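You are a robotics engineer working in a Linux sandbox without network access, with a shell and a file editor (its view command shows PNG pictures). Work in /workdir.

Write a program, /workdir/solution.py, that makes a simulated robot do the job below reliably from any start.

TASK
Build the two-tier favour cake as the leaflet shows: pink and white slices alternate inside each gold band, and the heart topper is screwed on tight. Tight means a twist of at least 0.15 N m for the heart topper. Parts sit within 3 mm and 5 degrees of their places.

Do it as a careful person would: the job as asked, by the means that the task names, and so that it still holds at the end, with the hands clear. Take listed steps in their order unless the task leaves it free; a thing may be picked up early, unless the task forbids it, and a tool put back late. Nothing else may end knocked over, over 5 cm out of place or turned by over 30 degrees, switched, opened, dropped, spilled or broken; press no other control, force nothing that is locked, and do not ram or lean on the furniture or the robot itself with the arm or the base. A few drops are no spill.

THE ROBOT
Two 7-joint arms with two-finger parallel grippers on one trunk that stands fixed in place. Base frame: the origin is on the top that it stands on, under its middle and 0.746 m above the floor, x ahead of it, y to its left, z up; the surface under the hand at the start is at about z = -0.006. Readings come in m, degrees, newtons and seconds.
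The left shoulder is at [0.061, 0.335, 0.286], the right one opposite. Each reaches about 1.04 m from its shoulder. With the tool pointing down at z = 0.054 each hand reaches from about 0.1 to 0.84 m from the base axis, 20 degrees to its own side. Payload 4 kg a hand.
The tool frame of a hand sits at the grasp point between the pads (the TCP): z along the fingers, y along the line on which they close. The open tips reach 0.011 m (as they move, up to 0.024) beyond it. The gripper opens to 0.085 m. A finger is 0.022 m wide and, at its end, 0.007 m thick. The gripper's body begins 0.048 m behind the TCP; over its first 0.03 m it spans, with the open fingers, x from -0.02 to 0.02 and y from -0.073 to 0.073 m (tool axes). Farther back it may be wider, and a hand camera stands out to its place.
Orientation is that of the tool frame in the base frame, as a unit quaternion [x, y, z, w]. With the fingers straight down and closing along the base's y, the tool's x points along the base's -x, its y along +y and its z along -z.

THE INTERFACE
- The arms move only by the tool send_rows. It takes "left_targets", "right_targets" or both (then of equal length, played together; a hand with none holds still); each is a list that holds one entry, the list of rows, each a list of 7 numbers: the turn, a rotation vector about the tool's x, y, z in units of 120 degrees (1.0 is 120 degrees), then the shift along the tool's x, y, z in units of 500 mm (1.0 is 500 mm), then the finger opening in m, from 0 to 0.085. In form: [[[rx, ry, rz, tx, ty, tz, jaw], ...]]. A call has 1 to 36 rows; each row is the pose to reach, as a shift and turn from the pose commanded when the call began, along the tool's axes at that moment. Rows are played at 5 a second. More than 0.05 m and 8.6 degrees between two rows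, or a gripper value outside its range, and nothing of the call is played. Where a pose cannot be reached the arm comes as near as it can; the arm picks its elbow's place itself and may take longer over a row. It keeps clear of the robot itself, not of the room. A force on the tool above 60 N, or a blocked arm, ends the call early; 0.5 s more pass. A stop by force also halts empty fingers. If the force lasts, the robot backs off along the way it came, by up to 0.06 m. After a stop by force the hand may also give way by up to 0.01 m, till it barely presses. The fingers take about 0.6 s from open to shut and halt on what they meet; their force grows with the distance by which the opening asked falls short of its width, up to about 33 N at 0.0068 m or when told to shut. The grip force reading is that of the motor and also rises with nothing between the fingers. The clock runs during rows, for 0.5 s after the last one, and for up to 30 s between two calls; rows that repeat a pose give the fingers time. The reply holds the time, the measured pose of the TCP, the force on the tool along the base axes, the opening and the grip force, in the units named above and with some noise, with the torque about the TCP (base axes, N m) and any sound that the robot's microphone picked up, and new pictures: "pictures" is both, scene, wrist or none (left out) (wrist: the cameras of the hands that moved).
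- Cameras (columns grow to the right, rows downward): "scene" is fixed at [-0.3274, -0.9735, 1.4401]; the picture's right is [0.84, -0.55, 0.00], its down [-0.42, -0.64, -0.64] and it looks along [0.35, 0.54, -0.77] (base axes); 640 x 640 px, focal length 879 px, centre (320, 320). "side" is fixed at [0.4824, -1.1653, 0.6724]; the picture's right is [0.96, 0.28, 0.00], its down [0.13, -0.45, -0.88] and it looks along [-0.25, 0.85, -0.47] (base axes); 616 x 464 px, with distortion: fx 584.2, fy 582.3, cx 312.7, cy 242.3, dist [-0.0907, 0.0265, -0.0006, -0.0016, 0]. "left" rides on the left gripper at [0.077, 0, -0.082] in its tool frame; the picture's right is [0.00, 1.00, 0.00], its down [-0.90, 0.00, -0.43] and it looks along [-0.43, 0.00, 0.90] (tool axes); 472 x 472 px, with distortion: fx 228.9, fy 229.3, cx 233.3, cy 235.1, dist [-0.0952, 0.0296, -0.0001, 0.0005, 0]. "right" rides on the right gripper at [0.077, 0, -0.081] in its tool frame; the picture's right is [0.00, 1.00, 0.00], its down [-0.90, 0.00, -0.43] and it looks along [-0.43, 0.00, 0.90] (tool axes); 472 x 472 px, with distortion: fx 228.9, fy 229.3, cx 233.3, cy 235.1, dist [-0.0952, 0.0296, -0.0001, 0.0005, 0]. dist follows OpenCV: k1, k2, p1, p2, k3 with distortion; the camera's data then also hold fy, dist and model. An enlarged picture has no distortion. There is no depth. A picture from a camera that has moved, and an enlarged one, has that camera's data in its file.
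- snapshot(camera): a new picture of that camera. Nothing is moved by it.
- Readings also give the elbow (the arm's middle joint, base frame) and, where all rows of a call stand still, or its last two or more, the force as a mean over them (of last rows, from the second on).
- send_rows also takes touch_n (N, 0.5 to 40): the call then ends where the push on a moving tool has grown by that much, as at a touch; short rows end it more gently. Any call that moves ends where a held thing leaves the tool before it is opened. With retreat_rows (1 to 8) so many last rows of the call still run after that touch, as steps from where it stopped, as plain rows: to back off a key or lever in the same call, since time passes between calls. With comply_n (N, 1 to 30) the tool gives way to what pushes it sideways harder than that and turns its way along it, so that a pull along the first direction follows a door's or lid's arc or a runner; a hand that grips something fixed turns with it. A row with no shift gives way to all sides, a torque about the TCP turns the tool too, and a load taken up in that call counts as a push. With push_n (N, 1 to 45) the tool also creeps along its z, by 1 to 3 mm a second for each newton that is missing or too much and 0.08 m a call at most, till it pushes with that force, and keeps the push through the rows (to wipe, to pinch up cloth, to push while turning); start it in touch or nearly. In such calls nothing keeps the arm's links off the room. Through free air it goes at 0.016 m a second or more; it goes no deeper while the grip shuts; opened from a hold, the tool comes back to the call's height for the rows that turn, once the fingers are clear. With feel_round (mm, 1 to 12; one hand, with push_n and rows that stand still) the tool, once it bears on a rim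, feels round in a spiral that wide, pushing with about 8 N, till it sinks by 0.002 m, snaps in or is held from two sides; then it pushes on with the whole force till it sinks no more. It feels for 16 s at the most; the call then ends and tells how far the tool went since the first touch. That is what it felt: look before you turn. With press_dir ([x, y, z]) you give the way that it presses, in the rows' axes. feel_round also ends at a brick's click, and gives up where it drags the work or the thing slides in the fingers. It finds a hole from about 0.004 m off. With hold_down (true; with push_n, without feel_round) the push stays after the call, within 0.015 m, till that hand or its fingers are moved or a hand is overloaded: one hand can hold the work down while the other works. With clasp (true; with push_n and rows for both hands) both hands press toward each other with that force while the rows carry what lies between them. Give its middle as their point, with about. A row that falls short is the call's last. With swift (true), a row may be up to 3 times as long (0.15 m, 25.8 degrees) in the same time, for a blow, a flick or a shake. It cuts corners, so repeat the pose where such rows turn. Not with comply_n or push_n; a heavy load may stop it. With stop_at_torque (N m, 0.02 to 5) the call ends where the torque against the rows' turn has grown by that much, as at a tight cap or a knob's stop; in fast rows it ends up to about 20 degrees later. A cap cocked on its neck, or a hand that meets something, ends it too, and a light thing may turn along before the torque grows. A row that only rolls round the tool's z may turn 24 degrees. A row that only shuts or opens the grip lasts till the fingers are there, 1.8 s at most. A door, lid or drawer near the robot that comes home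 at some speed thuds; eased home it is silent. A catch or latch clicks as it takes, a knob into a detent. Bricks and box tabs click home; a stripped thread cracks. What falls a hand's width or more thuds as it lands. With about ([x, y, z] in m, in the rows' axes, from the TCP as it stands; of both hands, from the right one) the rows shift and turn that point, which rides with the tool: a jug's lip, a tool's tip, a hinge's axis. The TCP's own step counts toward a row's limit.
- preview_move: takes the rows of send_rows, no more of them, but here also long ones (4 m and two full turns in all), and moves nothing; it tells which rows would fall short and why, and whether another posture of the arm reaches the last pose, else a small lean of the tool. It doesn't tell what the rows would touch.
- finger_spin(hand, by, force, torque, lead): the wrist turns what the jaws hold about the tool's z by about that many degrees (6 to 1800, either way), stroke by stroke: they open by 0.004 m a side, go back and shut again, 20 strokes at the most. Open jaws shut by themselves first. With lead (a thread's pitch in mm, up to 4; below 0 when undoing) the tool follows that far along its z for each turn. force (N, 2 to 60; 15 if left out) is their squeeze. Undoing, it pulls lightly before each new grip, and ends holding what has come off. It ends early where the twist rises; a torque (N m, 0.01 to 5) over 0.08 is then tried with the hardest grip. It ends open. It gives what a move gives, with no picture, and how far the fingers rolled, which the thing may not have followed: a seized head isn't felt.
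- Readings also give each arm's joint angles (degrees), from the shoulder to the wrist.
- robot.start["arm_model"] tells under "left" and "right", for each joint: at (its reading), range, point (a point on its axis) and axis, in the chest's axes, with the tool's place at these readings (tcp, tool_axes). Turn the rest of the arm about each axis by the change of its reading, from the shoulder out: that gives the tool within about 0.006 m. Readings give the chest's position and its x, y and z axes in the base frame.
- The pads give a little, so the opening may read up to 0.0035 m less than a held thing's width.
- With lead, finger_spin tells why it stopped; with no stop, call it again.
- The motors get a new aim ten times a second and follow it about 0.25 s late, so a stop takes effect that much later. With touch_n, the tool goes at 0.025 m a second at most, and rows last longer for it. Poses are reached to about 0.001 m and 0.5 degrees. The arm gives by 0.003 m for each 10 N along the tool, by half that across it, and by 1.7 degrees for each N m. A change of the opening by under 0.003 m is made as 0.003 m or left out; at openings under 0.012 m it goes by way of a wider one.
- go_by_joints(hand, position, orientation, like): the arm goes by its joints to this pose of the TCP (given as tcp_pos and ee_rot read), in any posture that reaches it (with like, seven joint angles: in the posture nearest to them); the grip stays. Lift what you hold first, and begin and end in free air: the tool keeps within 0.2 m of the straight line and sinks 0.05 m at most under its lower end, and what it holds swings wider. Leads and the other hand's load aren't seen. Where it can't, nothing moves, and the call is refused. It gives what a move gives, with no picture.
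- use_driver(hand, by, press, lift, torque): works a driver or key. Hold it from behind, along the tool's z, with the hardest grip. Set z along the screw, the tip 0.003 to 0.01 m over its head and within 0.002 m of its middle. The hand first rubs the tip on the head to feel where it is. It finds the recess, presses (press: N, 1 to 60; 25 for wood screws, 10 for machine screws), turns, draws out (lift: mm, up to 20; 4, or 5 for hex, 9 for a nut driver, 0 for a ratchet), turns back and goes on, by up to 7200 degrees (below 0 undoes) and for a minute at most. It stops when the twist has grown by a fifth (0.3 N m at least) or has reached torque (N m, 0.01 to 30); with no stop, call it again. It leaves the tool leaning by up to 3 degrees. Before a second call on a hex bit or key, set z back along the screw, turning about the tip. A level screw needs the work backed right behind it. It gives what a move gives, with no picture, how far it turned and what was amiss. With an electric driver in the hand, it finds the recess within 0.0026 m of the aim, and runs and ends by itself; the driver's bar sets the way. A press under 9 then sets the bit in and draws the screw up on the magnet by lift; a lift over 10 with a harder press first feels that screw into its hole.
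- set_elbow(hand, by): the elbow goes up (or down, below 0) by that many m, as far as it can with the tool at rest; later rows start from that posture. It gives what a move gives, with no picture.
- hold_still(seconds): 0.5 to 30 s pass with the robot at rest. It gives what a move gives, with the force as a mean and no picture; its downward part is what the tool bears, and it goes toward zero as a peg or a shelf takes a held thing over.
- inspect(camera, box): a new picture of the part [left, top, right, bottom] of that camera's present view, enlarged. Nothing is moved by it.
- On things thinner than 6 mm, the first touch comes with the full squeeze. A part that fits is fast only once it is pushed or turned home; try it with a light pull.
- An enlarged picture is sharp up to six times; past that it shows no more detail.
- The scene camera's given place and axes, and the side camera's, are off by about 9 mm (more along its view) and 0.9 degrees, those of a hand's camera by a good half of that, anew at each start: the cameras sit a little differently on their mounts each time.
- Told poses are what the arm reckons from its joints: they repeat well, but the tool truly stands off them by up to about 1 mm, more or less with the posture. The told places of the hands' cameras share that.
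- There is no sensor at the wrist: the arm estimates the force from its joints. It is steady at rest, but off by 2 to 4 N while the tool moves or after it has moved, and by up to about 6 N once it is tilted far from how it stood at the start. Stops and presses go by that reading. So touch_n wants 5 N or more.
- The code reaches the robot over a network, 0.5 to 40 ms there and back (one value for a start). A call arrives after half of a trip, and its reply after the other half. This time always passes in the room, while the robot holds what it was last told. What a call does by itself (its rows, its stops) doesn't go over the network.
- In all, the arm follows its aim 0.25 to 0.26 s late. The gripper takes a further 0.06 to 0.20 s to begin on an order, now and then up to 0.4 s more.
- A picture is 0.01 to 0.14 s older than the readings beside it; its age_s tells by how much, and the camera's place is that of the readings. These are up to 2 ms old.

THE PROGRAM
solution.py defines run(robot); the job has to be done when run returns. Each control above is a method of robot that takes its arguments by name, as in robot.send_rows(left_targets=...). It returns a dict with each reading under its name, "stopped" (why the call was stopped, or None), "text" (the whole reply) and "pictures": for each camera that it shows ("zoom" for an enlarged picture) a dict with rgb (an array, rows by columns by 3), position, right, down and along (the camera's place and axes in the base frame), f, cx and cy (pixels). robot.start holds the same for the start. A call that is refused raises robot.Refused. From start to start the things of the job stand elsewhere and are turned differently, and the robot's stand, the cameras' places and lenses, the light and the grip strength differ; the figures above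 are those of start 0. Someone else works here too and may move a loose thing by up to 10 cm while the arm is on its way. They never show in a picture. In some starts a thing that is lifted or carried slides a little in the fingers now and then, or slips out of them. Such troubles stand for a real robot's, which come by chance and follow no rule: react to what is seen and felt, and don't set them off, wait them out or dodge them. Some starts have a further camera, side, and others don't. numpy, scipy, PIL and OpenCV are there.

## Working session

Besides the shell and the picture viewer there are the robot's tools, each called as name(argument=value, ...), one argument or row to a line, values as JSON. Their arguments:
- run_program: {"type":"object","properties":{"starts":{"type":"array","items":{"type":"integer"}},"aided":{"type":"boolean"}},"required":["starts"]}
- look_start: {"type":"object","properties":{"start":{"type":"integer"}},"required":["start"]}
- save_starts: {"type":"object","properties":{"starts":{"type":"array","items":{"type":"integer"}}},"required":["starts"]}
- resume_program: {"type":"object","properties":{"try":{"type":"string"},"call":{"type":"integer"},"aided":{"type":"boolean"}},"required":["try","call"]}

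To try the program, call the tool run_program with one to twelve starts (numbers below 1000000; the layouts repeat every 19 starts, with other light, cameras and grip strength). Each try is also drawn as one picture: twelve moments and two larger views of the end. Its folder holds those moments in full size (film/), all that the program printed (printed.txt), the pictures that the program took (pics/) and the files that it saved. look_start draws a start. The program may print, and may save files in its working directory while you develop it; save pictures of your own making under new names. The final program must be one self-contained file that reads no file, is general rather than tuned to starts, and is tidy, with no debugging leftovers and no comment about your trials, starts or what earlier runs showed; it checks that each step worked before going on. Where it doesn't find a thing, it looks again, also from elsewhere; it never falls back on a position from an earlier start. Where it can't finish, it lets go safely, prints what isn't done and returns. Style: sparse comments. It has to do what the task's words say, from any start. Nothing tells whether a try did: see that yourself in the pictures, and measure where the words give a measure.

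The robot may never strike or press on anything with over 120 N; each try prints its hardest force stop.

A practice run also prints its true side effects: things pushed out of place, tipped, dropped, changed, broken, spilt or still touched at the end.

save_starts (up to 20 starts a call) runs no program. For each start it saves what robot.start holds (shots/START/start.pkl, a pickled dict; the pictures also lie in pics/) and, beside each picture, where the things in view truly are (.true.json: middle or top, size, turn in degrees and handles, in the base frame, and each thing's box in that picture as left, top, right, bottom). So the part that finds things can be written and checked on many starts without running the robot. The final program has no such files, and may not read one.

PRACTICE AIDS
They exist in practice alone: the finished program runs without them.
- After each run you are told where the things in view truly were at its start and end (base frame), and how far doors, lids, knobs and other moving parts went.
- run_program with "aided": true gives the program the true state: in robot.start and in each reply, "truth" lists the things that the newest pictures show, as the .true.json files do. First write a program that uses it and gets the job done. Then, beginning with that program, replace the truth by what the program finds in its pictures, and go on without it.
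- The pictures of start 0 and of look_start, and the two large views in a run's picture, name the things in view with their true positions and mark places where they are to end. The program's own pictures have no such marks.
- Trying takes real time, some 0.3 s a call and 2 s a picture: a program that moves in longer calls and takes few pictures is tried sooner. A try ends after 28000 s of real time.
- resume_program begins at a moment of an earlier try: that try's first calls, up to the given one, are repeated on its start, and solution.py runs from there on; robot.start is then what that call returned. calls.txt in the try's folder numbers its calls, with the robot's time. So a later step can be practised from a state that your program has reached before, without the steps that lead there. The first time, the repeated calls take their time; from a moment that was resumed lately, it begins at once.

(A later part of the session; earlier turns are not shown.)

```bash
cd /workdir/dev; sed -n 1,420p src/e_job.py
```

```text
# ---------------------------------------------------------------- the job

LOOKOUTS = (((0.30, 0.38, 0.25), -90, 0), ((0.40, 0.22, 0.24), -165, 10), ((0.32, 0.06, 0.24), -135, -5),
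            ((0.24, 0.08, 0.26), 0, -5), ((0.28, 0.32, 0.26), 10, 0), ((0.33, 0.18, 0.26), 80, 15))
STOCK = {(BOARD, "white"): 1, (LONG_PILLAR, "white"): 1, (LARGE_BAND, "gold"): 1, (LARGE_SLICE, "pink"): 4,
         (LARGE_SLICE, "white"): 4, (PLATE, "white"): 1, (SHORT_PILLAR, "pink"): 1, (SMALL_BAND, "gold"): 1,
         (SMALL_SLICE, "pink"): 3, (SMALL_SLICE, "white"): 3, (TOPPER, "red"): 1}
STEPS = (LONG_PILLAR, LARGE_BAND, LARGE_SLICE, PLATE, SHORT_PILLAR, SMALL_BAND, SMALL_SLICE, TOPPER)
SEAT_HEIGHT = dict(zip((BOARD, *STEPS), np.array([0, 17, 13.5, 17, 83, 106, 87, 90, 142]) * MM))
FLOOR = {LARGE_SLICE: BOARD, SMALL_SLICE: PLATE}
# How a part rests that has just missed its seat: mm outward, mm upward, degrees of outward dip.
PERCH = {LARGE_SLICE: (8, 11, -17), SMALL_SLICE: (8, 11, -27), SMALL_BAND: (30, 5, 22), TOPPER: (0, 4, 0)}
HOVER = 70 * MM
GAP = 1.5 * MM  # between the hand and other things
BRUSHING = -1 * MM
CLEAR_OF_HEART = 48 * MM
SNUG = 0.3  # N m; well over what is asked, as the reading wanders
FREE_STROKES = 5  # then a longer one seats the topper without a pause
GIVES_WAY = 0.5 * MM  # after a touch
HOPELESS = 14
PATIENCE = 9


class Job:
    def __init__(self, robot):
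        self.robot = robot
        self.arms = Arm(robot, "left"), Arm(robot, "right")
        self.loose, self.cake, self.area, self.tried = [], [], None, Counter()
        self.held, self.held_width, self.came_from = None, 0.0, []
        self.H = np.eye(4)  # the held part in the tool frame
        self.cake_lost, self.tight, self.tries = False, False, 0
        self.turned = table_turn(robot.start["pictures"]["scene"])  # the leaflet has pink at twelve o'clock

    # ---- what is where

    def others(self, *parts):
        return [p for p in self.loose + self.cake if p not in parts]

    def in_hand(self):
        return [self.held] if self.held else []

    def built(self, kind):
        return [p for p in self.cake if p.kind is kind]

    def lacking(self, kind, colour):
        return STOCK[kind, colour] - sum(p.kind is kind and p.colour == colour for p in self.others())

    def adopt(self, parts):
        """Takes the parts into account; where that makes one too many, the least certain goes."""
        for part in sorted(parts, key=lambda p: -p.match):
            group = self.cake if part.kind is BOARD else self.loose
            if not any(overlap(part, p) for p in self.others()):
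                group.append(part)
                if self.lacking(part.kind, part.colour) < 0:
                    alike = [p for p in group if str(p) == str(part)]
                    group.remove(min(alike, key=lambda p: p.match - 0.05 * (p is part)))

    def refresh(self, view):
        """Forgets the loose parts that are no longer where they were, and looks for all that is lacking."""
        for part in list(self.loose):
            if apart(part.T, view.T) < 0.25:
                match, shown = fit([view], [replace(part)], self.others(part), freedom(part, 2, 0.5), (3, 2, 1.5))
                if shown > 0.7 and match < 0.45:
                    self.loose.remove(part)
        kinds = {kind for kind, colour in STOCK if self.lacking(kind, colour)}
        kinds |= {p.kind for p in self.loose if p.match < 0.8}
        self.adopt(detect(view, self.arm.table, [k for k in KINDS if k in kinds], self.others()))

    def look_from(self, lookout, higher=0.0):
        (x, y, z), facing, tilt = lookout
        self.arm.opening = OPEN
        self.travel(tool_pose((x, self.arm.side * y, z + higher), self.arm.side * facing * DEG, tilt * DEG))
        return self.arm.view()

    def survey(self):
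        for arm in self.arms:
            self.use(arm)
            views = []
            for higher in (0, 0.03):
                views += [self.look_from(lookout, higher) for lookout in LOOKOUTS]
                arm.eye, table, parts, agreement = calibrate(views, arm.mount, arm.table)
                if agreement > 0.6:
                    break
            if agreement < 0.45:
                raise Trouble(f"the {arm.name} camera could not be calibrated")
            self.set_level(table - arm.table)
            arm.table = table
            self.adopt([p for p in parts if p.match > 0.7])
            for view in views:
                view.aim(arm.mount @ arm.eye)
                self.refresh(view)
        self.search(0.03)
        if not self.cake:
            raise Trouble("no cake board is in sight")
        self.area = cv2.convexHull(cloud_of(self.others())[:, :2].astype(np.float32))
        for arm in self.arms:
            self.use(arm)
            self.feel_level()

    def feel_level(self):
        """Touches the board, as pictures hardly tell a lower table from a camera that sits higher."""
        arm, board = self.arm, self.cake[0]
        bearing, arm.opening = arm.polar(board.T)[1], 15 * MM
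        point = board.T[:3, 3] + apply(spin(bearing), (72 * MM, 0, BOARD.height + tip_reach(arm.opening)))
        self.travel(tool_pose(point + 10 * MM * UP, bearing))
        for _ in range(3):
            touched = arm.play([tool_pose(point - 7 * MM * UP, bearing)], step=1 * MM, touch_n=6)
            error = arm.T[2, 3] - point[2] - GIVES_WAY
            if touched and abs(error) < 5 * MM:
                arm.eye = inv(arm.mount) @ shift(z=-error) @ arm.mount @ arm.eye
                arm.table += error
                self.set_level(error)
                break
        arm.move(raised(arm.aim, 10 * MM))

    def search(self, higher=0.0):
        """Looks round till every part is accounted for; doubtful finds count only if nothing better turns up."""
        doubtful, surveyed = [], self.area is not None
        for arm, lookout in product(sorted(self.arms, key=lambda a: a is not self.arm), LOOKOUTS):
            if self.cake_lost or any(self.lacking(*sort) for sort in STOCK):
                self.use(arm)
                view = self.look_from(lookout, higher)
                self.cake_lost = self.cake_lost and self.place_cake(view, afresh=True) < 0.5
                self.refresh(view)
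                for sort in STOCK:
                    if surveyed and self.lacking(*sort):
                        doubtful += self.strays(view, *sort)
                self.adopt([p for p in doubtful if p.match > 0.9 and self.lacking(p.kind, p.colour)])
        for kind, colour in STOCK:
            if surveyed and not self.cake_lost and self.lacking(kind, colour) and kind is self.undone()[0]:
                doubtful += self.strays_on_cake(kind, colour)
        self.adopt([p for p in doubtful if p.match > 0.7 and self.lacking(p.kind, p.colour)])

    def strays(self, view, kind, colour):
        """What may be a lacking part, fallen on the table, each checked in an enlarged view."""
        known = self.others()
        found = detect_fallen(view, self.arm.table, kind, colour, known, self.area)
        for part in found:
            part.match, _ = fit([self.arm.zoom(part)], [part], known, freedom(part, 2, 0.5), (2, 1.5, 1, 1))
        return found

    def strays_on_cake(self, kind, colour):
        """What may be a lacking part that has come down on the cake."""
        wide, close = zip(*[(self.arm.view(), self.arm.zoom(*self.cake, margin=25 * MM)) for _ in self.stand_over()])
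        seats = [self.seat(kind, turn) for turn in np.arange(36) * 10 * DEG]
        seats = [T for T in seats if all(apart(T, p.T) > 20 * MM for p in self.built(kind))]
        out, up, dip = PERCH.get(kind, (0, 0, 0))
        perches = [T @ pose((out * MM, 0, up * MM), (0, dip * DEG, 0)) for T in seats]
        anyhow = [T for views in (wide, close) for T in likely_poses(views, kind, self.cake, self.others())]
        return detect_on_cake(wide, close, self.arm.table, kind, colour, self.others(), seats + perches + anyhow)

    def stand_over(self):
        """Holds the camera over the cake, first on one side and then on the other."""
        top = raised(self.cake[0].T, 0.233 if self.built(PLATE) else 0.2)
        self.use(min(self.arms, key=lambda arm: arm.polar(top)[0] + 0.1 * (arm is not self.arm)))
        self.arm.opening = OPEN
        for twist in (-75 * DEG, 75 * DEG):
            self.travel(tool_pose(top[:3, 3], self.arm.polar(top)[1] + twist))
            yield

    def on_cake(self, T):
        return apart(T, self.cake[0].T) < BOARD.radius - 10 * MM

    def set_level(self, by):
        for part in self.others():
            part.T = raised(part.T, by)

    def measure(self, part, reach=3, rise=0.8):
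        """Finds a resting part exactly, in an enlarged view."""
        best = fit_resting(self.arm.zoom(part), part, self.others(part), reach, rise)
        if best.match < 0.5:
            if part in self.loose:
                self.loose.remove(part)
            raise Trouble(f"the {part} is not where it was")
        part.T = best.T

    def measure_held(self):
        """Finds how the part sits in the hand now; tells whether it has slid."""
        part = self.held
        if not self.holding():
            raise Trouble(f"the {part} has slipped out")
        part.T = self.arm.T @ self.H
        view = self.arm.zoom(part, margin=12 * MM)
        best = fit_held(view, replace(part, T=view.tool @ self.H), self.cake if part.kind in BANDS else [])
        if best.match < 0.55:
            raise Trouble(f"the {part} sits badly in the hand")
        slide = inv(view.tool @ self.H) @ best.T
        part.T, self.H = best.T, inv(view.tool) @ best.T
        return np.linalg.norm(slide[:3, 3]) > 1.8 * MM or np.linalg.norm(rotvec(slide)) > 1.8 * DEG

    def bring(self, T):
        """Carries the held part to T, and sees that it is there."""
        self.travel(self.carrying(T))
        for _ in range(3):
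            if not self.measure_held():
                break
            self.arm.move(self.carrying(T), step=6 * MM, turn=3 * DEG)

    def place_cake(self, view, afresh=False):
        """Fits all that is built to the view, from where it stood or from wherever the view suggests."""
        board, table = self.cake[0], self.arm.table
        spots, fits = [board.T] + [shift(x, y) @ board.T for x, y in circle(3 * MM, 6)], []
        for kind, level in ((BOARD, 0), (LARGE_BAND, SEAT_HEIGHT[LARGE_BAND])):
            if afresh and self.built(kind):
                spots += guesses(view, kind, table + level, table_colour(view, table))
        for spot in spots:
            cake = [replace(p, T=shift(*np.r_[spot[:2, 3], table] - board.T[:3, 3]) @ p.T) for p in self.cake]
            hiding = [p for p in cake if p.kind.period] + self.loose + self.in_hand()
            match, shown = fit([view], [p for p in cake if not p.kind.period], hiding, freedom(board, 3, 0.1),
                               (4, 4, 3, 2, 1.5, 1, 1))
            if spot is board.T or match > max(fits[0][0] + 0.15, 0.5) and shown > 0.08:
                fits.append((match, cake[0].T[:3, 3] - board.T[:3, 3]))
                if match > 0.6 and not afresh:
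                    break
        match, moved = max(fits, key=lambda f: f[0])
        for part in self.cake:
            part.T = shift(*moved) @ part.T
        return match

    def measure_cake(self, kinds):
        """Finds the cake exactly, and then its built parts of these kinds."""
        view = self.arm.zoom(*self.cake)
        matches = [self.place_cake(view)]
        for part in (p for p in self.cake if p.kind in kinds):
            hiding = self.others(part) + self.in_hand()
            matches.append(fit([view], [part], hiding, freedom(part, 0.7, 0.1), (1.5, 1.5, 1, 1))[0] - 0.1)
        if max(matches) < 0.5:
            self.cake_lost = self.place_cake(self.arm.view(), afresh=True) < 0.5
            raise Trouble("the board is not where it was")

    def holding(self):
        return self.held is not None and self.arm.width > 0.4 * self.held_width

    def seat(self, kind, turn):
        """Where a part belongs on the cake, turned that way about the rod."""
        upper = kind in (SMALL_BAND, SMALL_SLICE)
        guides = self.built(PLATE if upper else BOARD)
        if kind in SLICES:
            guides += self.built(SMALL_BAND if upper else LARGE_BAND)
        x, y = np.mean([p.T[:2, 3] for p in guides], axis=0)
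        T = shift(x, y, self.cake[0].T[2, 3] + SEAT_HEIGHT[kind]) @ spin(turn)
        return T @ shift(x=kind.rose_at + 0.4 * MM) if kind in SLICES else T

    def seats(self, kind, colour):
        count, first, step = (2 * STOCK[kind, colour], colour == "white", 2) if kind in SLICES else (24, 0, 1)
        return [self.seat(kind, self.turned + k * 2 * np.pi / count) for k in range(first, count, step)]

    def free_seats(self, kind, colour):
        return [T for T in self.seats(kind, colour) if all(apart(T, p.T) > 15 * MM for p in self.built(kind))]

    def free_spots(self, part, goals, rest=np.eye(4)):
        """Poses on the table at which a part may wait for a better grip: those from which the goals are handiest."""
        others, solids = self.others(part), Solids([(part.kind.shape, rest)])
        cloud, places = cloud_of(others), []
        for x, y in product(np.arange(0.14, 0.41, 0.02), np.arange(-0.44, 0.45, 0.02)):
            T = shift(x, y, self.arm.table)
            room = cv2.pointPolygonTest(self.area, (x, y), True) - part.kind.radius - 10 * MM
            if room > 0 and not any(overlap(replace(part, T=T), p) for p in others):
                gap = min(clearance(solids, T @ spin(a), cloud) for a in np.arange(8) * 45 * DEG)
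                strain = min(arm.strain(tool_pose((x, y, 0.1), arm.polar(T)[1])) for arm in self.arms)
                if gap > 6 * MM:
                    places.append((strain + apart(T, part.T) - 30 * min(gap, 40 * MM), T))
        chosen = []
        for _, T in sorted(places, key=lambda place: place[0]):
            if all(apart(T, other) > 50 * MM for other in chosen):
                chosen.append(T)
        spots = [T @ spin(a) @ rest for T in chosen[:6] for a in np.arange(12) * 30 * DEG]
        efforts = np.round([self.effort(replace(part, T=T), goals) for T in spots], 1)
        return [spots[i] for i in np.argsort(efforts, kind="stable")[:30] if efforts[i] < HOPELESS] or spots

    # ---- moving

    def switch(self, arm):
        self.set_level(arm.table - self.arm.table)
        self.arm = arm

    def park(self, arm):
        if apart(arm.aim, arm.rest) > 0.02:
            self.switch(arm)
            self.travel(arm.rest)

    def use(self, arm):
        self.park(next(other for other in self.arms if other is not arm))
        self.switch(arm)
        if arm.flipped():
            arm.unwind()
        else:
            arm.lift_elbow()

    def travel(self, goal):
        """Goes there; if the arm flips round on the way, it is set right and goes once more."""
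        arm, step = self.arm, 0.03 if self.held else 0.045
        stop = arm.play(self.way_to(goal), step=step, rest=2)
        if not stop and arm.flipped() and any(abs(arm.reading("joint angles")[[0, 4]]) > (140, 100)):
            arm.aim = arm.T
            arm.unwind()
            stop = arm.play(self.way_to(goal), step=step, rest=2)
        arm.expect(goal, stop)

    def way_to(self, goal):
        """A path over the top of everything, and no higher."""
        arm, load = self.arm, [(self.held.kind.shape, self.H)] if self.held else []
        placed = [(hand_shape(round(w, 3)), np.eye(4)) for w in (arm.width, max(arm.width, arm.opening))] + load
        body = np.vstack([apply(T, shape.cloud) for shape, T in placed])
        hang = -min((body @ T[2, :3]).min() for T in (arm.aim, goal))
        solids, cloud = Solids(placed), cloud_of(self.others())
        for height in arm.table + hang + np.arange(80 if self.cake else 180, 215, 12) * MM:
            path = arm.route(arm.aim, goal, height)
            tall = cloud[cloud[:, 2] > height - hang - 15 * MM]
            if all(clearance(solids, T, tall) > 14 * MM for A, B in zip(path, path[1:-1])
                   for T in [A] + between(A, B, 0.015)):
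                break
        return path

    def options(self, part, goals, gap=GAP):
        """The ways to take a part to one of the goals that leave the fingers room, easiest first."""
        kind, plans = part.kind, []
        cloud, starts = cloud_of(self.others(part)), alike_poses(part)
        to_cake = self.on_cake(goals[0])
        carry = goals[0][2, 3] + HOVER if kind in SLICES or not to_cake else self.arm.table + ROD_TOP + 15 * MM

        def ends(arm, grip, poses, room, gap=GAP):
            """The poses at which the hand fits with that grip, each with the strain of it."""
            tools = [(T @ grip.G, T) for T in poses]
            strains = [(max(arm.strain(raised(tool, z)) for z in (0, max(carry - T[2, 3], HOVER))), tool, T)
                       for tool, T in tools if from_above(tool)]
            fitting = ((strain, T) for strain, tool, T in sorted(strains, key=lambda s: s[0])
                       if strain < 10 and self.fits(grip.width + room, tool, cloud, gap))
            return list(islice(fitting, 4))

        # Grips are looked at from the cheapest on, and only as far as plans are asked for.
        ways = [(grip.cost + 0.2 * (arm is not self.arm) + 0.4 * self.tried[arm, grip], arm, grip)
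                for arm, grip in product(self.arms, grips(kind)) if not (kind is TOPPER and to_cake and grip.tilt)]
        for cost, arm, grip in sorted(ways, key=lambda way: way[0]) + [(np.inf, None, None)]:
            plans.sort(key=lambda plan: plan.cost)
            while plans and plans[0].cost <= min(cost, HOPELESS):
                yield plans.pop(0)
            if takes := arm and ends(arm, grip, starts, self.room_to_take(part), gap):
                plans += [Plan(cost + a + b, arm, grip, part, start, goal)
                          for (a, start), (b, goal) in product(takes, ends(arm, grip, goals, ROOM_TO_LEAVE))]

    def room_to_take(self, part):
        return 7 * MM if part.kind in SLICES and self.on_cake(part.T) else 11 * MM

    def fits(self, opening, tool, cloud, gap=GAP):
        """Whether the hand keeps clear of the table, of these points and of what stands round the work."""
        opening, table = round(opening, 3), self.arm.table
        low = [p[:2].tolist() for p in apply(tool, ((0.097, 0, -0.11), (-0.055, 0, -0.11))) if p[2] < table + 0.085]
        return (from_above(tool) and apply(tool, hand_shape(opening).cloud)[:, 2].min() > table + gap
                and all(cv2.pointPolygonTest(self.area, xy, True) > -10 * MM for xy in low)
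                and clearance(hand_solids(opening), tool, cloud) > gap)

    def effort(self, part, goals):
        return next((plan.cost for plan in self.options(part, goals)), HOPELESS)

    def plan(self, part, goals, gap=GAP):
        """The easiest of these ways that the arm confirms it can reach."""
        beyond, table = set(), self.arm.table
        for plan in self.options(part, goals, gap):
            arm, take, leave = plan.arm, plan.start @ plan.grip.G, plan.goal @ plan.grip.G
            ends = [(arm, plan.grip, id(T)) for T in (plan.start, plan.goal)]
            if len(beyond) > 20:
                break
            if beyond.isdisjoint(ends):
                if arm is not self.arm or not beyond:
                    self.use(arm)
                there = arm.route(arm.aim, take, take[2, 3] + HOVER)
                if arm.reaches(there + arm.route(take, leave, 0.2)):
                    part.T, plan.goal = (raised(T, arm.table - table) for T in (plan.start, plan.goal))
                    return plan
                beyond.add(ends[arm.reaches(there)])
        return None

    def errands(self, parts):
        """Parts with their seats, in the order to try; slices are paired off, the most awkward pair first."""
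        kind, pairs = parts[0].kind, []
        for colour in {p.colour for p in parts} if kind in SLICES else ():
            alike, seats = [p for p in parts if p.colour == colour], self.free_seats(kind, colour)
            costs = np.array([[self.effort(part, [seat]) for seat in seats] for part in alike])
            pairs += [(costs[i, j], alike[i], [seats[j]]) for i, j in zip(*linear_sum_assignment(costs ** 2))]
        return ([pair[1:] for pair in sorted(pairs, key=lambda pair: -pair[0])]
                + [(part, self.free_seats(kind, part.colour)) for part in parts])

    def grasp(self, part, grip):
        arm = self.arm
        self.tried[arm, grip] += 1
        arm.opening = grip.width + self.room_to_take(part)
        self.travel(raised(part.T @ grip.G, HOVER))
        self.refresh(arm.view())
        if part not in self.loose:
            raise Trouble(f"the {part} has been moved")
        planned = part.T
        self.measure(part, 4)
        if np.linalg.norm(rotvec(inv(planned) @ part.T)) > 15 * DEG:
            raise Trouble(f"the {part} has been turned")
        fingertips = apply(part.T @ grip.G, [(x, 0, tip_reach(grip.width)) for x in (-11 * MM, 11 * MM)])
        across = (part.T @ grip.G)[:3, 1]
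        clear = (cloud_of([part])[:, 2].max() - fingertips[:, 2].min()) * (UP - across * across[2])
        arm.move(shift(*clear + 4 * MM * UP) @ part.T @ grip.G, step=0.02, rest=2)
        self.measure(part)
        arm.move(shift(*clear) @ part.T @ grip.G, part.T @ grip.G, step=4 * MM, touch_n=8)
        arm.set_jaws(0)
        if abs(arm.width - grip.width) > 3.5 * MM:
            raise Trouble(f"the fingers missed the {part}")
        self.loose.remove(part)
        self.held, self.H, self.held_width, self.came_from = part, inv(arm.T) @ part.T, grip.width, [part.T]

    def pick(self, part, grip):
        self.grasp(part, grip)
        self.arm.move(raised(self.arm.aim, 30 * MM), step=8 * MM, rest=2)
        self.measure_held()

    def carrying(self, T):
        """The tool pose that puts the held part at T."""
        return T @ inv(self.H)

    def let_go(self):
```

```bash
cd /workdir/dev; sed -n 420,800p src/e_job.py
```

```text
    def let_go(self):
        arm, part, self.held = self.arm, self.held, None
        arm.set_jaws(CLEAR_OF_HEART if part and part.kind is TOPPER else arm.width + ROOM_TO_LEAVE)
        arm.play([raised(arm.aim, 20 * MM)], step=8 * MM, rest=0)
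        arm.opening = min(arm.width + 20 * MM, OPEN)
        arm.move(raised(arm.aim, 40 * MM), step=0.02, rest=2)

    def set_down(self, T, slack=3 * MM):
        """Lowers the held part the last millimetres, till it stands."""
        if self.arm.ease(self.carrying(raised(T, -0.6 * MM)), 1 * MM, 6) > slack or not self.holding():
            raise Trouble(f"the {self.held} does not go down")

    def over_rod(self, turn):
        """Brings the held part's hole just over the rod's tip; returns that pose of the part."""
        arm, kind = self.arm, self.held.kind
        lift = ROD_TOP - SEAT_HEIGHT[kind]
        over = raised(self.seat(kind, turn), lift + 15 * MM)
        lens = (self.carrying(over) @ arm.mount)[:2, 3] - over[:2, 3]
        back = min(np.linalg.norm(lens) - 35 * MM, 42 * MM)
        back += 60 * MM * (back < kind.radius + 18 * MM)
        self.travel(shift(*-back * unit(lens)) @ self.carrying(over))
        self.measure_held()
        self.measure_cake([BOARD])
        over = raised(self.seat(kind, turn), lift)
        arm.move(self.carrying(raised(over, 12 * MM)), step=0.02)
        self.measure_held()
        arm.move(self.carrying(raised(over, 3 * MM)), step=4 * MM)
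        return over

    def onto_rod(self, turn, depth):
        """Feels round till the held part slips that far over the rod; returns the offset at which it did."""
        arm, over = self.arm, self.over_rod(turn)
        for x, y in np.vstack([(0, 0), circle(0.7 * MM, 5), circle(1.5 * MM, 7), circle(2.8 * MM, 12)]):
            arm.move(self.carrying(shift(x, y, (arm.aim @ self.H)[2, 3] - over[2, 3]) @ over), step=2 * MM)
            touched = arm.play([self.carrying(shift(x, y, -depth - 4 * MM) @ over)], step=1 * MM, touch_n=6)
            if not self.holding():
                break
            if not touched or (arm.T @ self.H)[2, 3] < over[2, 3] - depth:
                return shift(x, y)
            arm.move(raised(arm.aim, 3 * MM), step=2 * MM, rest=0)
        raise Trouble(f"the {self.held} does not go onto the rod")

    def thread(self, turn):
        home = self.onto_rod(turn, THREAD_LENGTH + 3 * MM) @ self.seat(self.held.kind, turn)
        self.arm.ease(self.carrying(raised(home, 3 * MM)), 4 * MM, 8)
        self.set_down(home)

    def start_topper(self, turn):
        self.onto_rod(turn, 4 * MM)
        self.twist(100 * DEG, 8 * DEG, stop_at_torque=2 * SNUG)

    def twist(self, angle, pace, **options):
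        """Turns the held topper clockwise, bearing down on it so that the board stays put."""
        T = self.arm.aim @ self.H
        return self.arm.play([self.carrying(T @ spin(-angle * k / 3)) for k in (1, 2, 3)], turn=pace, rest=2, push_n=13,
                             **options)

    def take_topper(self):
        """Grips the topper on the rod, with the wrist wound back for a stroke."""
        arm, part, grip = self.arm, self.built(TOPPER)[0], grips(TOPPER)[0]
        part.T = min((part.T, part.T @ spin(np.pi)), key=lambda T: abs(arm.polar(T @ grip.G)[2] - 45 * DEG))
        if apart(arm.aim, part.T) > 10 * MM:
            arm.opening = CLEAR_OF_HEART
            self.travel(raised(part.T @ grip.G, 40 * MM))
        else:
            back = arm.polar(arm.aim)[2] - arm.polar(part.T @ grip.G)[2]
            arm.play([arm.aim @ spin(back * k / 3) for k in (1, 2, 3)], turn=16 * DEG, rest=2)
            arm.aim = arm.T
        self.measure(part)
        arm.move(part.T @ grip.G, step=4 * MM)
        arm.set_jaws(0)
        self.H = inv(arm.aim) @ part.T

    def tighten(self):
        """Turns the topper home stroke by stroke, till its twist stays well above that of the free thread."""
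        arm, part, free = self.arm, self.built(TOPPER)[0], []
        self.use(arm)
        for stroke in range(16):
            self.take_topper()
            free.append(arm.reading("ft_torque")[2])
            for _ in range(8):
                angle = arm.polar(arm.aim)[2] + (60 if stroke < FREE_STROKES else 120) * DEG
                if self.tight or angle < 5 * DEG or not self.twist(angle, 7 * DEG, stop_at_torque=SNUG):
                    break
                felt = []
                while len(felt) < 4 or len(felt) < 14 and SNUG / 2 < np.mean(felt[-3:]) <= SNUG:
                    self.twist(1.5 * DEG, 1 * DEG)
                    felt.append(arm.reading("ft_torque")[2] - np.mean(free))
                self.tight = np.mean(felt[-3:]) > SNUG
            part.T = arm.T @ self.H
            if self.tight:
                return self.let_go()
            arm.set_jaws(CLEAR_OF_HEART)
            free.append(arm.reading("ft_torque")[2])
        raise Trouble("the heart topper does not get tight")

    def lay_band(self, turn):
        kind = self.held.kind
        self.bring(raised(self.seat(kind, turn), 25 * MM))
        self.measure_cake([BOARD, PLATE])
        self.check_room(raised(self.seat(kind, turn), 2 * MM))
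        self.arm.move(self.carrying(raised(self.seat(kind, turn), 7 * MM)), step=6 * MM)
        self.set_down(self.seat(kind, turn))
        down = self.arm.aim  # a band that has caught on the disc drops over it when it is moved about
        self.arm.play([shift(x, y) @ down for x, y in circle(1.2 * MM, 8)] + [down], step=0.7 * MM, touch_n=12)

    def set_slice(self, turn):
        """Lowers a slice wide of its neighbours, slides it in over the band and sets it down."""
        arm, kind = self.arm, self.held.kind
        wide = shift(x=6 * MM)
        self.bring(raised(self.seat(kind, turn) @ wide, kind.height + 12 * MM))
        self.measure_cake([PLATE, SMALL_BAND] if kind is SMALL_SLICE else [BOARD, LARGE_BAND])
        seat = self.seat(kind, turn)
        self.check_room(seat)
        arm.move(self.carrying(raised(seat @ wide, kind.height + 5 * MM)), step=4 * MM)
        way = raised(seat @ wide, 19 * MM), raised(seat, 19 * MM), raised(seat, 6 * MM)
        arm.move(*map(self.carrying, way), step=3 * MM, touch_n=7, rest=0)
        self.set_down(seat, 6 * MM)

    def check_room(self, T):
        if not self.fits(self.arm.width + ROOM_TO_LEAVE, self.carrying(T), cloud_of(self.others()), 0):
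            raise Trouble(f"the fingers have no room to set the {self.held} down")

    def mount(self, turn):
        """Puts the held part on the cake."""
        part, kind = self.held, self.held.kind
        method = (self.set_slice if kind in SLICES else self.lay_band if kind in BANDS
                  else self.start_topper if kind is TOPPER else self.thread)
        if kind is TOPPER:
            turn += 40 * DEG - self.arm.polar(self.carrying(self.seat(kind, turn)))[2]
        for tries_left in (2, 1, 0):
            try:
                method(turn)
                break
            except Trouble:
                if not (tries_left and self.holding()):
                    raise
                self.lift_clear()
        part.T = self.arm.T @ self.H if kind is TOPPER else self.seat(kind, turn)
        self.loose.append(part)
        self.let_go()
        self.measure(part, rise=0.1 if kind in SLICES else 0.8)
        if kind in BANDS:
            self.measure_cake([BOARD, PLATE])
        self.accept(part)

    def lift_clear(self):
        """Raises the hand straight up; a held part that may be on the rod, till it is off it."""
        arm = self.arm
        rise = np.clip(0.2 - arm.aim[2, 3], 10 * MM, 40 * MM)
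        if self.held and apart(arm.aim @ self.H, self.cake[0].T) < 15 * MM:
            rise = max(arm.table + ROD_TOP + 15 * MM - (arm.aim @ self.H)[2, 3], 5 * MM)
        arm.play([raised(arm.aim, rise)], step=6 * MM)

    def nearest_seat(self, part):
        return min(self.seats(part.kind, part.colour), key=lambda T: apart(T, part.T))

    def miss(self, part):
        """How far a part is off its place; up to 1 is well."""
        off = inv(self.nearest_seat(part)) @ part.T
        aside, above = np.linalg.norm(off[:2, 3]) / MM, off[2, 3] / MM
        if part.kind in BANDS:
            return max(min(aside / 1.2, above / 1.3), aside / 2.5)
        if part.kind in SLICES:
            return max(aside / 2.3, above / 3, np.linalg.norm(rotvec(off)) / (3.8 * DEG))
        return max(aside / 3, above / (9 if part.kind is TOPPER else 4), lean(off) / (5 * DEG))

    def accept(self, part):
        """Counts a part on the cake as built if it sits in its place; else it stays loose, and so is set anew."""
        kind, miss = part.kind, self.miss(part)
        if miss > 1 and (self.tries < 4 or miss > 2 or kind is TOPPER):
            return False
        self.loose.remove(part)
        self.cake.append(part)
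        return True

    def put_down(self, spots):
        """Sets the held part on the table."""
        arm, part, cloud = self.arm, self.held, cloud_of(self.others())
        for _, spot in sorted(enumerate(spots), key=lambda s: arm.strain(self.carrying(s[1])) + 0.02 * s[0]):
            tool = self.carrying(spot)
            if self.fits(arm.width + ROOM_TO_LEAVE, tool, cloud) and arm.reaches(arm.route(arm.aim, tool, 0.2)):
                break
        else:
            raise Trouble(f"there is no place to put the {part} down")
        self.travel(raised(tool, HOVER))
        with suppress(Trouble):
            self.measure_held()
        arm.play([self.carrying(raised(spot, 8 * MM))], step=5 * MM, touch_n=7)
        arm.play([self.carrying(raised(spot, -1 * MM))], step=1 * MM, touch_n=6)
        part.T = spot
        self.loose.append(part)
        self.let_go()

    def shove(self, part, goals):
        """Pushes a part that no grip suits toward the open, with the shut fingertips."""
        cloud, body, ways = cloud_of(self.others(part)), cloud_of([part]), []
        middle, solids = np.r_[body[:, :2].mean(0), self.arm.table], Solids([(part.kind.shape, np.eye(4))])
        heights = 3 * MM, body[:, 2].mean() - middle[2] - 4 * MM
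        for bearing in np.arange(24) * 15 * DEG:
            along = spin(bearing)[:3, 0]
            moves = [shift(*length * along) for length in np.arange(0, 51, 10) * MM]
            gaps = [clearance(solids, move @ part.T, cloud) for move in moves]
            if min(gaps) < min(gaps[0] - 1 * MM, 3 * MM):
                continue
            behind = middle + (((body - middle) @ along).min() - 18 * MM) * along + tip_reach(0) * UP
            outside = -cv2.pointPolygonTest(self.area, apply(moves[-1], middle)[:2].tolist(), True)
            room = min(gaps[-1], 60 * MM) - max(outside, 0)
            cost = self.effort(replace(part, T=moves[-1] @ part.T), goals) - 60 * room
            for arm, turn, tilt, height in product(self.arms, np.arange(8) * 45 * DEG, np.radians([0, -25, 25]), heights):
                start = tool_pose(behind + (height + 11 * MM * abs(tilt)) * UP, bearing + turn, tilt)
                strain = max(arm.strain(T) for T in (raised(start, HOVER), start, moves[-1] @ start))
                if strain < 5 and self.fits(0, start, body) and all(self.fits(0, m @ start, cloud) for m in moves):
                    ways.append((cost + strain + 2 * abs(tilt) + abs(np.sin(2 * turn)), arm, start, moves[-1]))
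        if ways:
            _, arm, start, move = min(ways, key=lambda way: way[0])
            start = raised(start, arm.table - self.arm.table)
            self.use(arm)
            arm.opening = 0.0
            self.travel(raised(start, HOVER))
            arm.play([start, move @ start], step=3 * MM, touch_n=6)
            arm.move(raised(arm.aim, HOVER), step=0.01)

    def add(self, kind):
        """Puts one more part of that kind on the cake, or at least where that will be easier."""
        parts = [p for p in self.loose if p.kind is kind]
        parts = [p for p in parts if self.on_cake(p.T)] or [p for p in parts if not p.lies()] or parts
        if not parts:
            raise Trouble(f"no {kind.name} is in sight")
        if self.on_cake(parts[0].T) and self.accept(parts[0]):
            return
        for part, seats in self.errands(parts) if not parts[0].lies() else ():
            if plan := self.plan(part, seats):
                self.pick(part, plan.grip)
                return self.mount(heading(plan.goal))
        part = parts[0]
        spots = self.free_spots(part, self.free_seats(kind, part.colour))
        plan = spots and self.plan(part, spots)
        if spots and not plan and self.on_cake(part.T):
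            plan = self.plan(part, spots, BRUSHING)
        if spots and not plan and part.lies():
            spots = self.free_spots(part, spots[:8], resting(kind, -part.T[2, :3]))
            plan = spots and self.plan(part, spots)
        if not plan:
            if spots and not self.on_cake(part.T):
                self.shove(part, spots[:8])
            self.loose.remove(part)
            raise Trouble(f"the {part} cannot be reached")
        self.pick(part, plan.grip)
        self.put_down([plan.goal])

    def follow_turn(self, views):
        """Finds how far the whole cake has turned on the table."""
        slices, axis, trials = [p for p in self.cake if p.kind in SLICES], shift(*self.cake[0].T[:3, 3]), []
        for turn in sorted(np.arange(-24, 9, 2) * DEG, key=abs):
            turned = [replace(p, T=axis @ spin(turn) @ inv(axis) @ p.T) for p in slices]
            match, _ = fit(views, turned, self.others(*slices), (1, 1, 0.1, 0, 0, 3), (3, 2, 1.5, 1, 1), axis)
            trials.append((match, wrap(heading(turned[0].T) - heading(slices[0].T))))
            if match > 0.75:
                break
        turn = max(trials)[1]
        self.turned += turn
        for part in slices:
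            part.T = axis @ spin(turn) @ inv(axis) @ part.T

    def look_over(self, floor, parts):
        """Measures these parts of a tier from two sides."""
        views = [self.arm.zoom(floor, *parts) for _ in self.stand_over()]
        self.measure_cake([BOARD])
        self.follow_turn(views)
        for part in (floor, *parts):
            trials = []
            for x, y in np.vstack([(0, 0), circle(2.8 * MM, 6 * (part is not floor))]):
                trial = replace(part, T=shift(x, y) @ self.nearest_seat(part))
                spread = (1, 1, 1, 1, 1, 0) if part.kind in BANDS else freedom(part, 1.5, 0.1)
                trial.match, _ = fit(views, [trial], self.others(part), spread, (2, 2, 1.5, 1, 1))
                trials.append(trial)
            best = max(trials, key=lambda p: p.match + 0.1 * (p is trials[0]))
            part.T, part.match = best.T, best.match

    def nudge(self, band):
        """Pushes a band back to the middle with the side of the shut fingers."""
        arm, seat = self.arm, self.nearest_seat(band)
        x, y = band.T[:2, 3] - seat[:2, 3]
        out, arm.opening = unit(np.array([x, y, 0])), 0.0
        point = seat[:3, 3] + (band.kind.radius + 11.5 * MM) * out + (10 * MM + tip_reach(0)) * UP
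        home = min((tool_pose(point, np.arctan2(y, x) + turn) for turn in (0, np.pi)), key=arm.strain)
        outside = shift(*10 * MM * out) @ home
        self.travel(raised(outside, HOVER))
        arm.move(outside, step=5 * MM, touch_n=8)
        arm.play([home], step=0.7 * MM, touch_n=6)
        arm.move(outside, raised(outside, HOVER), step=0.01)

    def reseat(self, part):
        """Eases a slice into its place without lifting it out."""
        if plan := self.plan(part, [self.nearest_seat(part)]):
            self.cake.remove(part)
            self.loose.append(part)
            with suppress(Trouble):
                self.grasp(part, plan.grip)
                self.measure_cake([FLOOR[part.kind]])
                seat = self.nearest_seat(part)
                self.arm.play([self.carrying(raised(T, 1 * MM)) for T in (part.T, seat)], step=1 * MM, turn=1 * DEG)
                self.set_down(seat)
            self.loose = [p for p in self.loose if p.kind is not part.kind]
            self.cake.append(part)
            self.let_go()

    def true_up(self, kind):
        """Checks that the tier of these slices is still in place, and sets right what has shifted."""
        floor, parts, fixes = *self.built(FLOOR[kind]), self.built(SMALL_BAND) + self.built(kind), Counter()
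        self.look_over(floor, parts)
        while off := [p for p in parts if p.match > 0.5 and self.miss(p) > 1 and fixes[p] < 2]:
            part = min(off, key=lambda p: (fixes[p], p.kind is kind, -self.miss(p)))
            fixes[part] += 1
            with suppress(Trouble):
                if part.kind in BANDS:
                    self.nudge(part)
                else:
                    self.reseat(part)
            self.look_over(floor, parts)

    def recover(self):
        """Frees the hand without harm."""
        arm = self.arm
        if not self.holding():
            self.held = None
            arm.set_jaws(max(arm.opening, arm.width + ROOM_TO_LEAVE))
        self.lift_clear()
        if part := self.held:
            self.put_down(self.free_spots(part, self.free_seats(part.kind, part.colour)) + self.came_from)

    def undone(self):
        """The steps still to do, in the leaflet's order."""
        short = [k for k in STEPS if len(self.built(k)) < sum(n for (kind, _), n in STOCK.items() if kind is k)]
        return short or [TOPPER] * (not self.tight)

    def build(self):
        self.survey()
        self.work_through(LARGE_SLICE)
        with suppress(Trouble):
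            self.true_up(LARGE_SLICE)
        self.work_through(TOPPER)
        self.true_up(SMALL_SLICE)

    def work_through(self, last):
        trouble, most = None, 0
        while last in self.undone():
            if len(self.cake) > most:
                most, self.tries, self.tried = len(self.cake), 0, Counter()
            self.tries += 1
            if self.tries > PATIENCE:
                raise Trouble(trouble or f"no grip was found for the {self.undone()[0].name}")
            try:
                if trouble:
                    self.recover()
                    self.search(self.tries % 2 * 0.03)
                if self.built(TOPPER):
                    self.tighten()
                else:
                    self.add(self.undone()[0])
                trouble = None
            except (Trouble, self.robot.Refused) as error:
                trouble = str(error)


def run(robot):
    job = Job(robot)
    try:
        job.build()
    except (Trouble, robot.Refused) as trouble:
        undone = ", ".join(kind.name for kind in job.undone()) or "the last check"
        print(f"Stopped, because {trouble}. Not done: {undone}.")
        with suppress(Trouble, robot.Refused):
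            job.recover()
    with suppress(Trouble, robot.Refused):
        job.park(job.arm)
    for part in job.cake[1:]:
        if job.miss(part) > 1.3:
            print(f"Not right: the {part} is off its place.")
```

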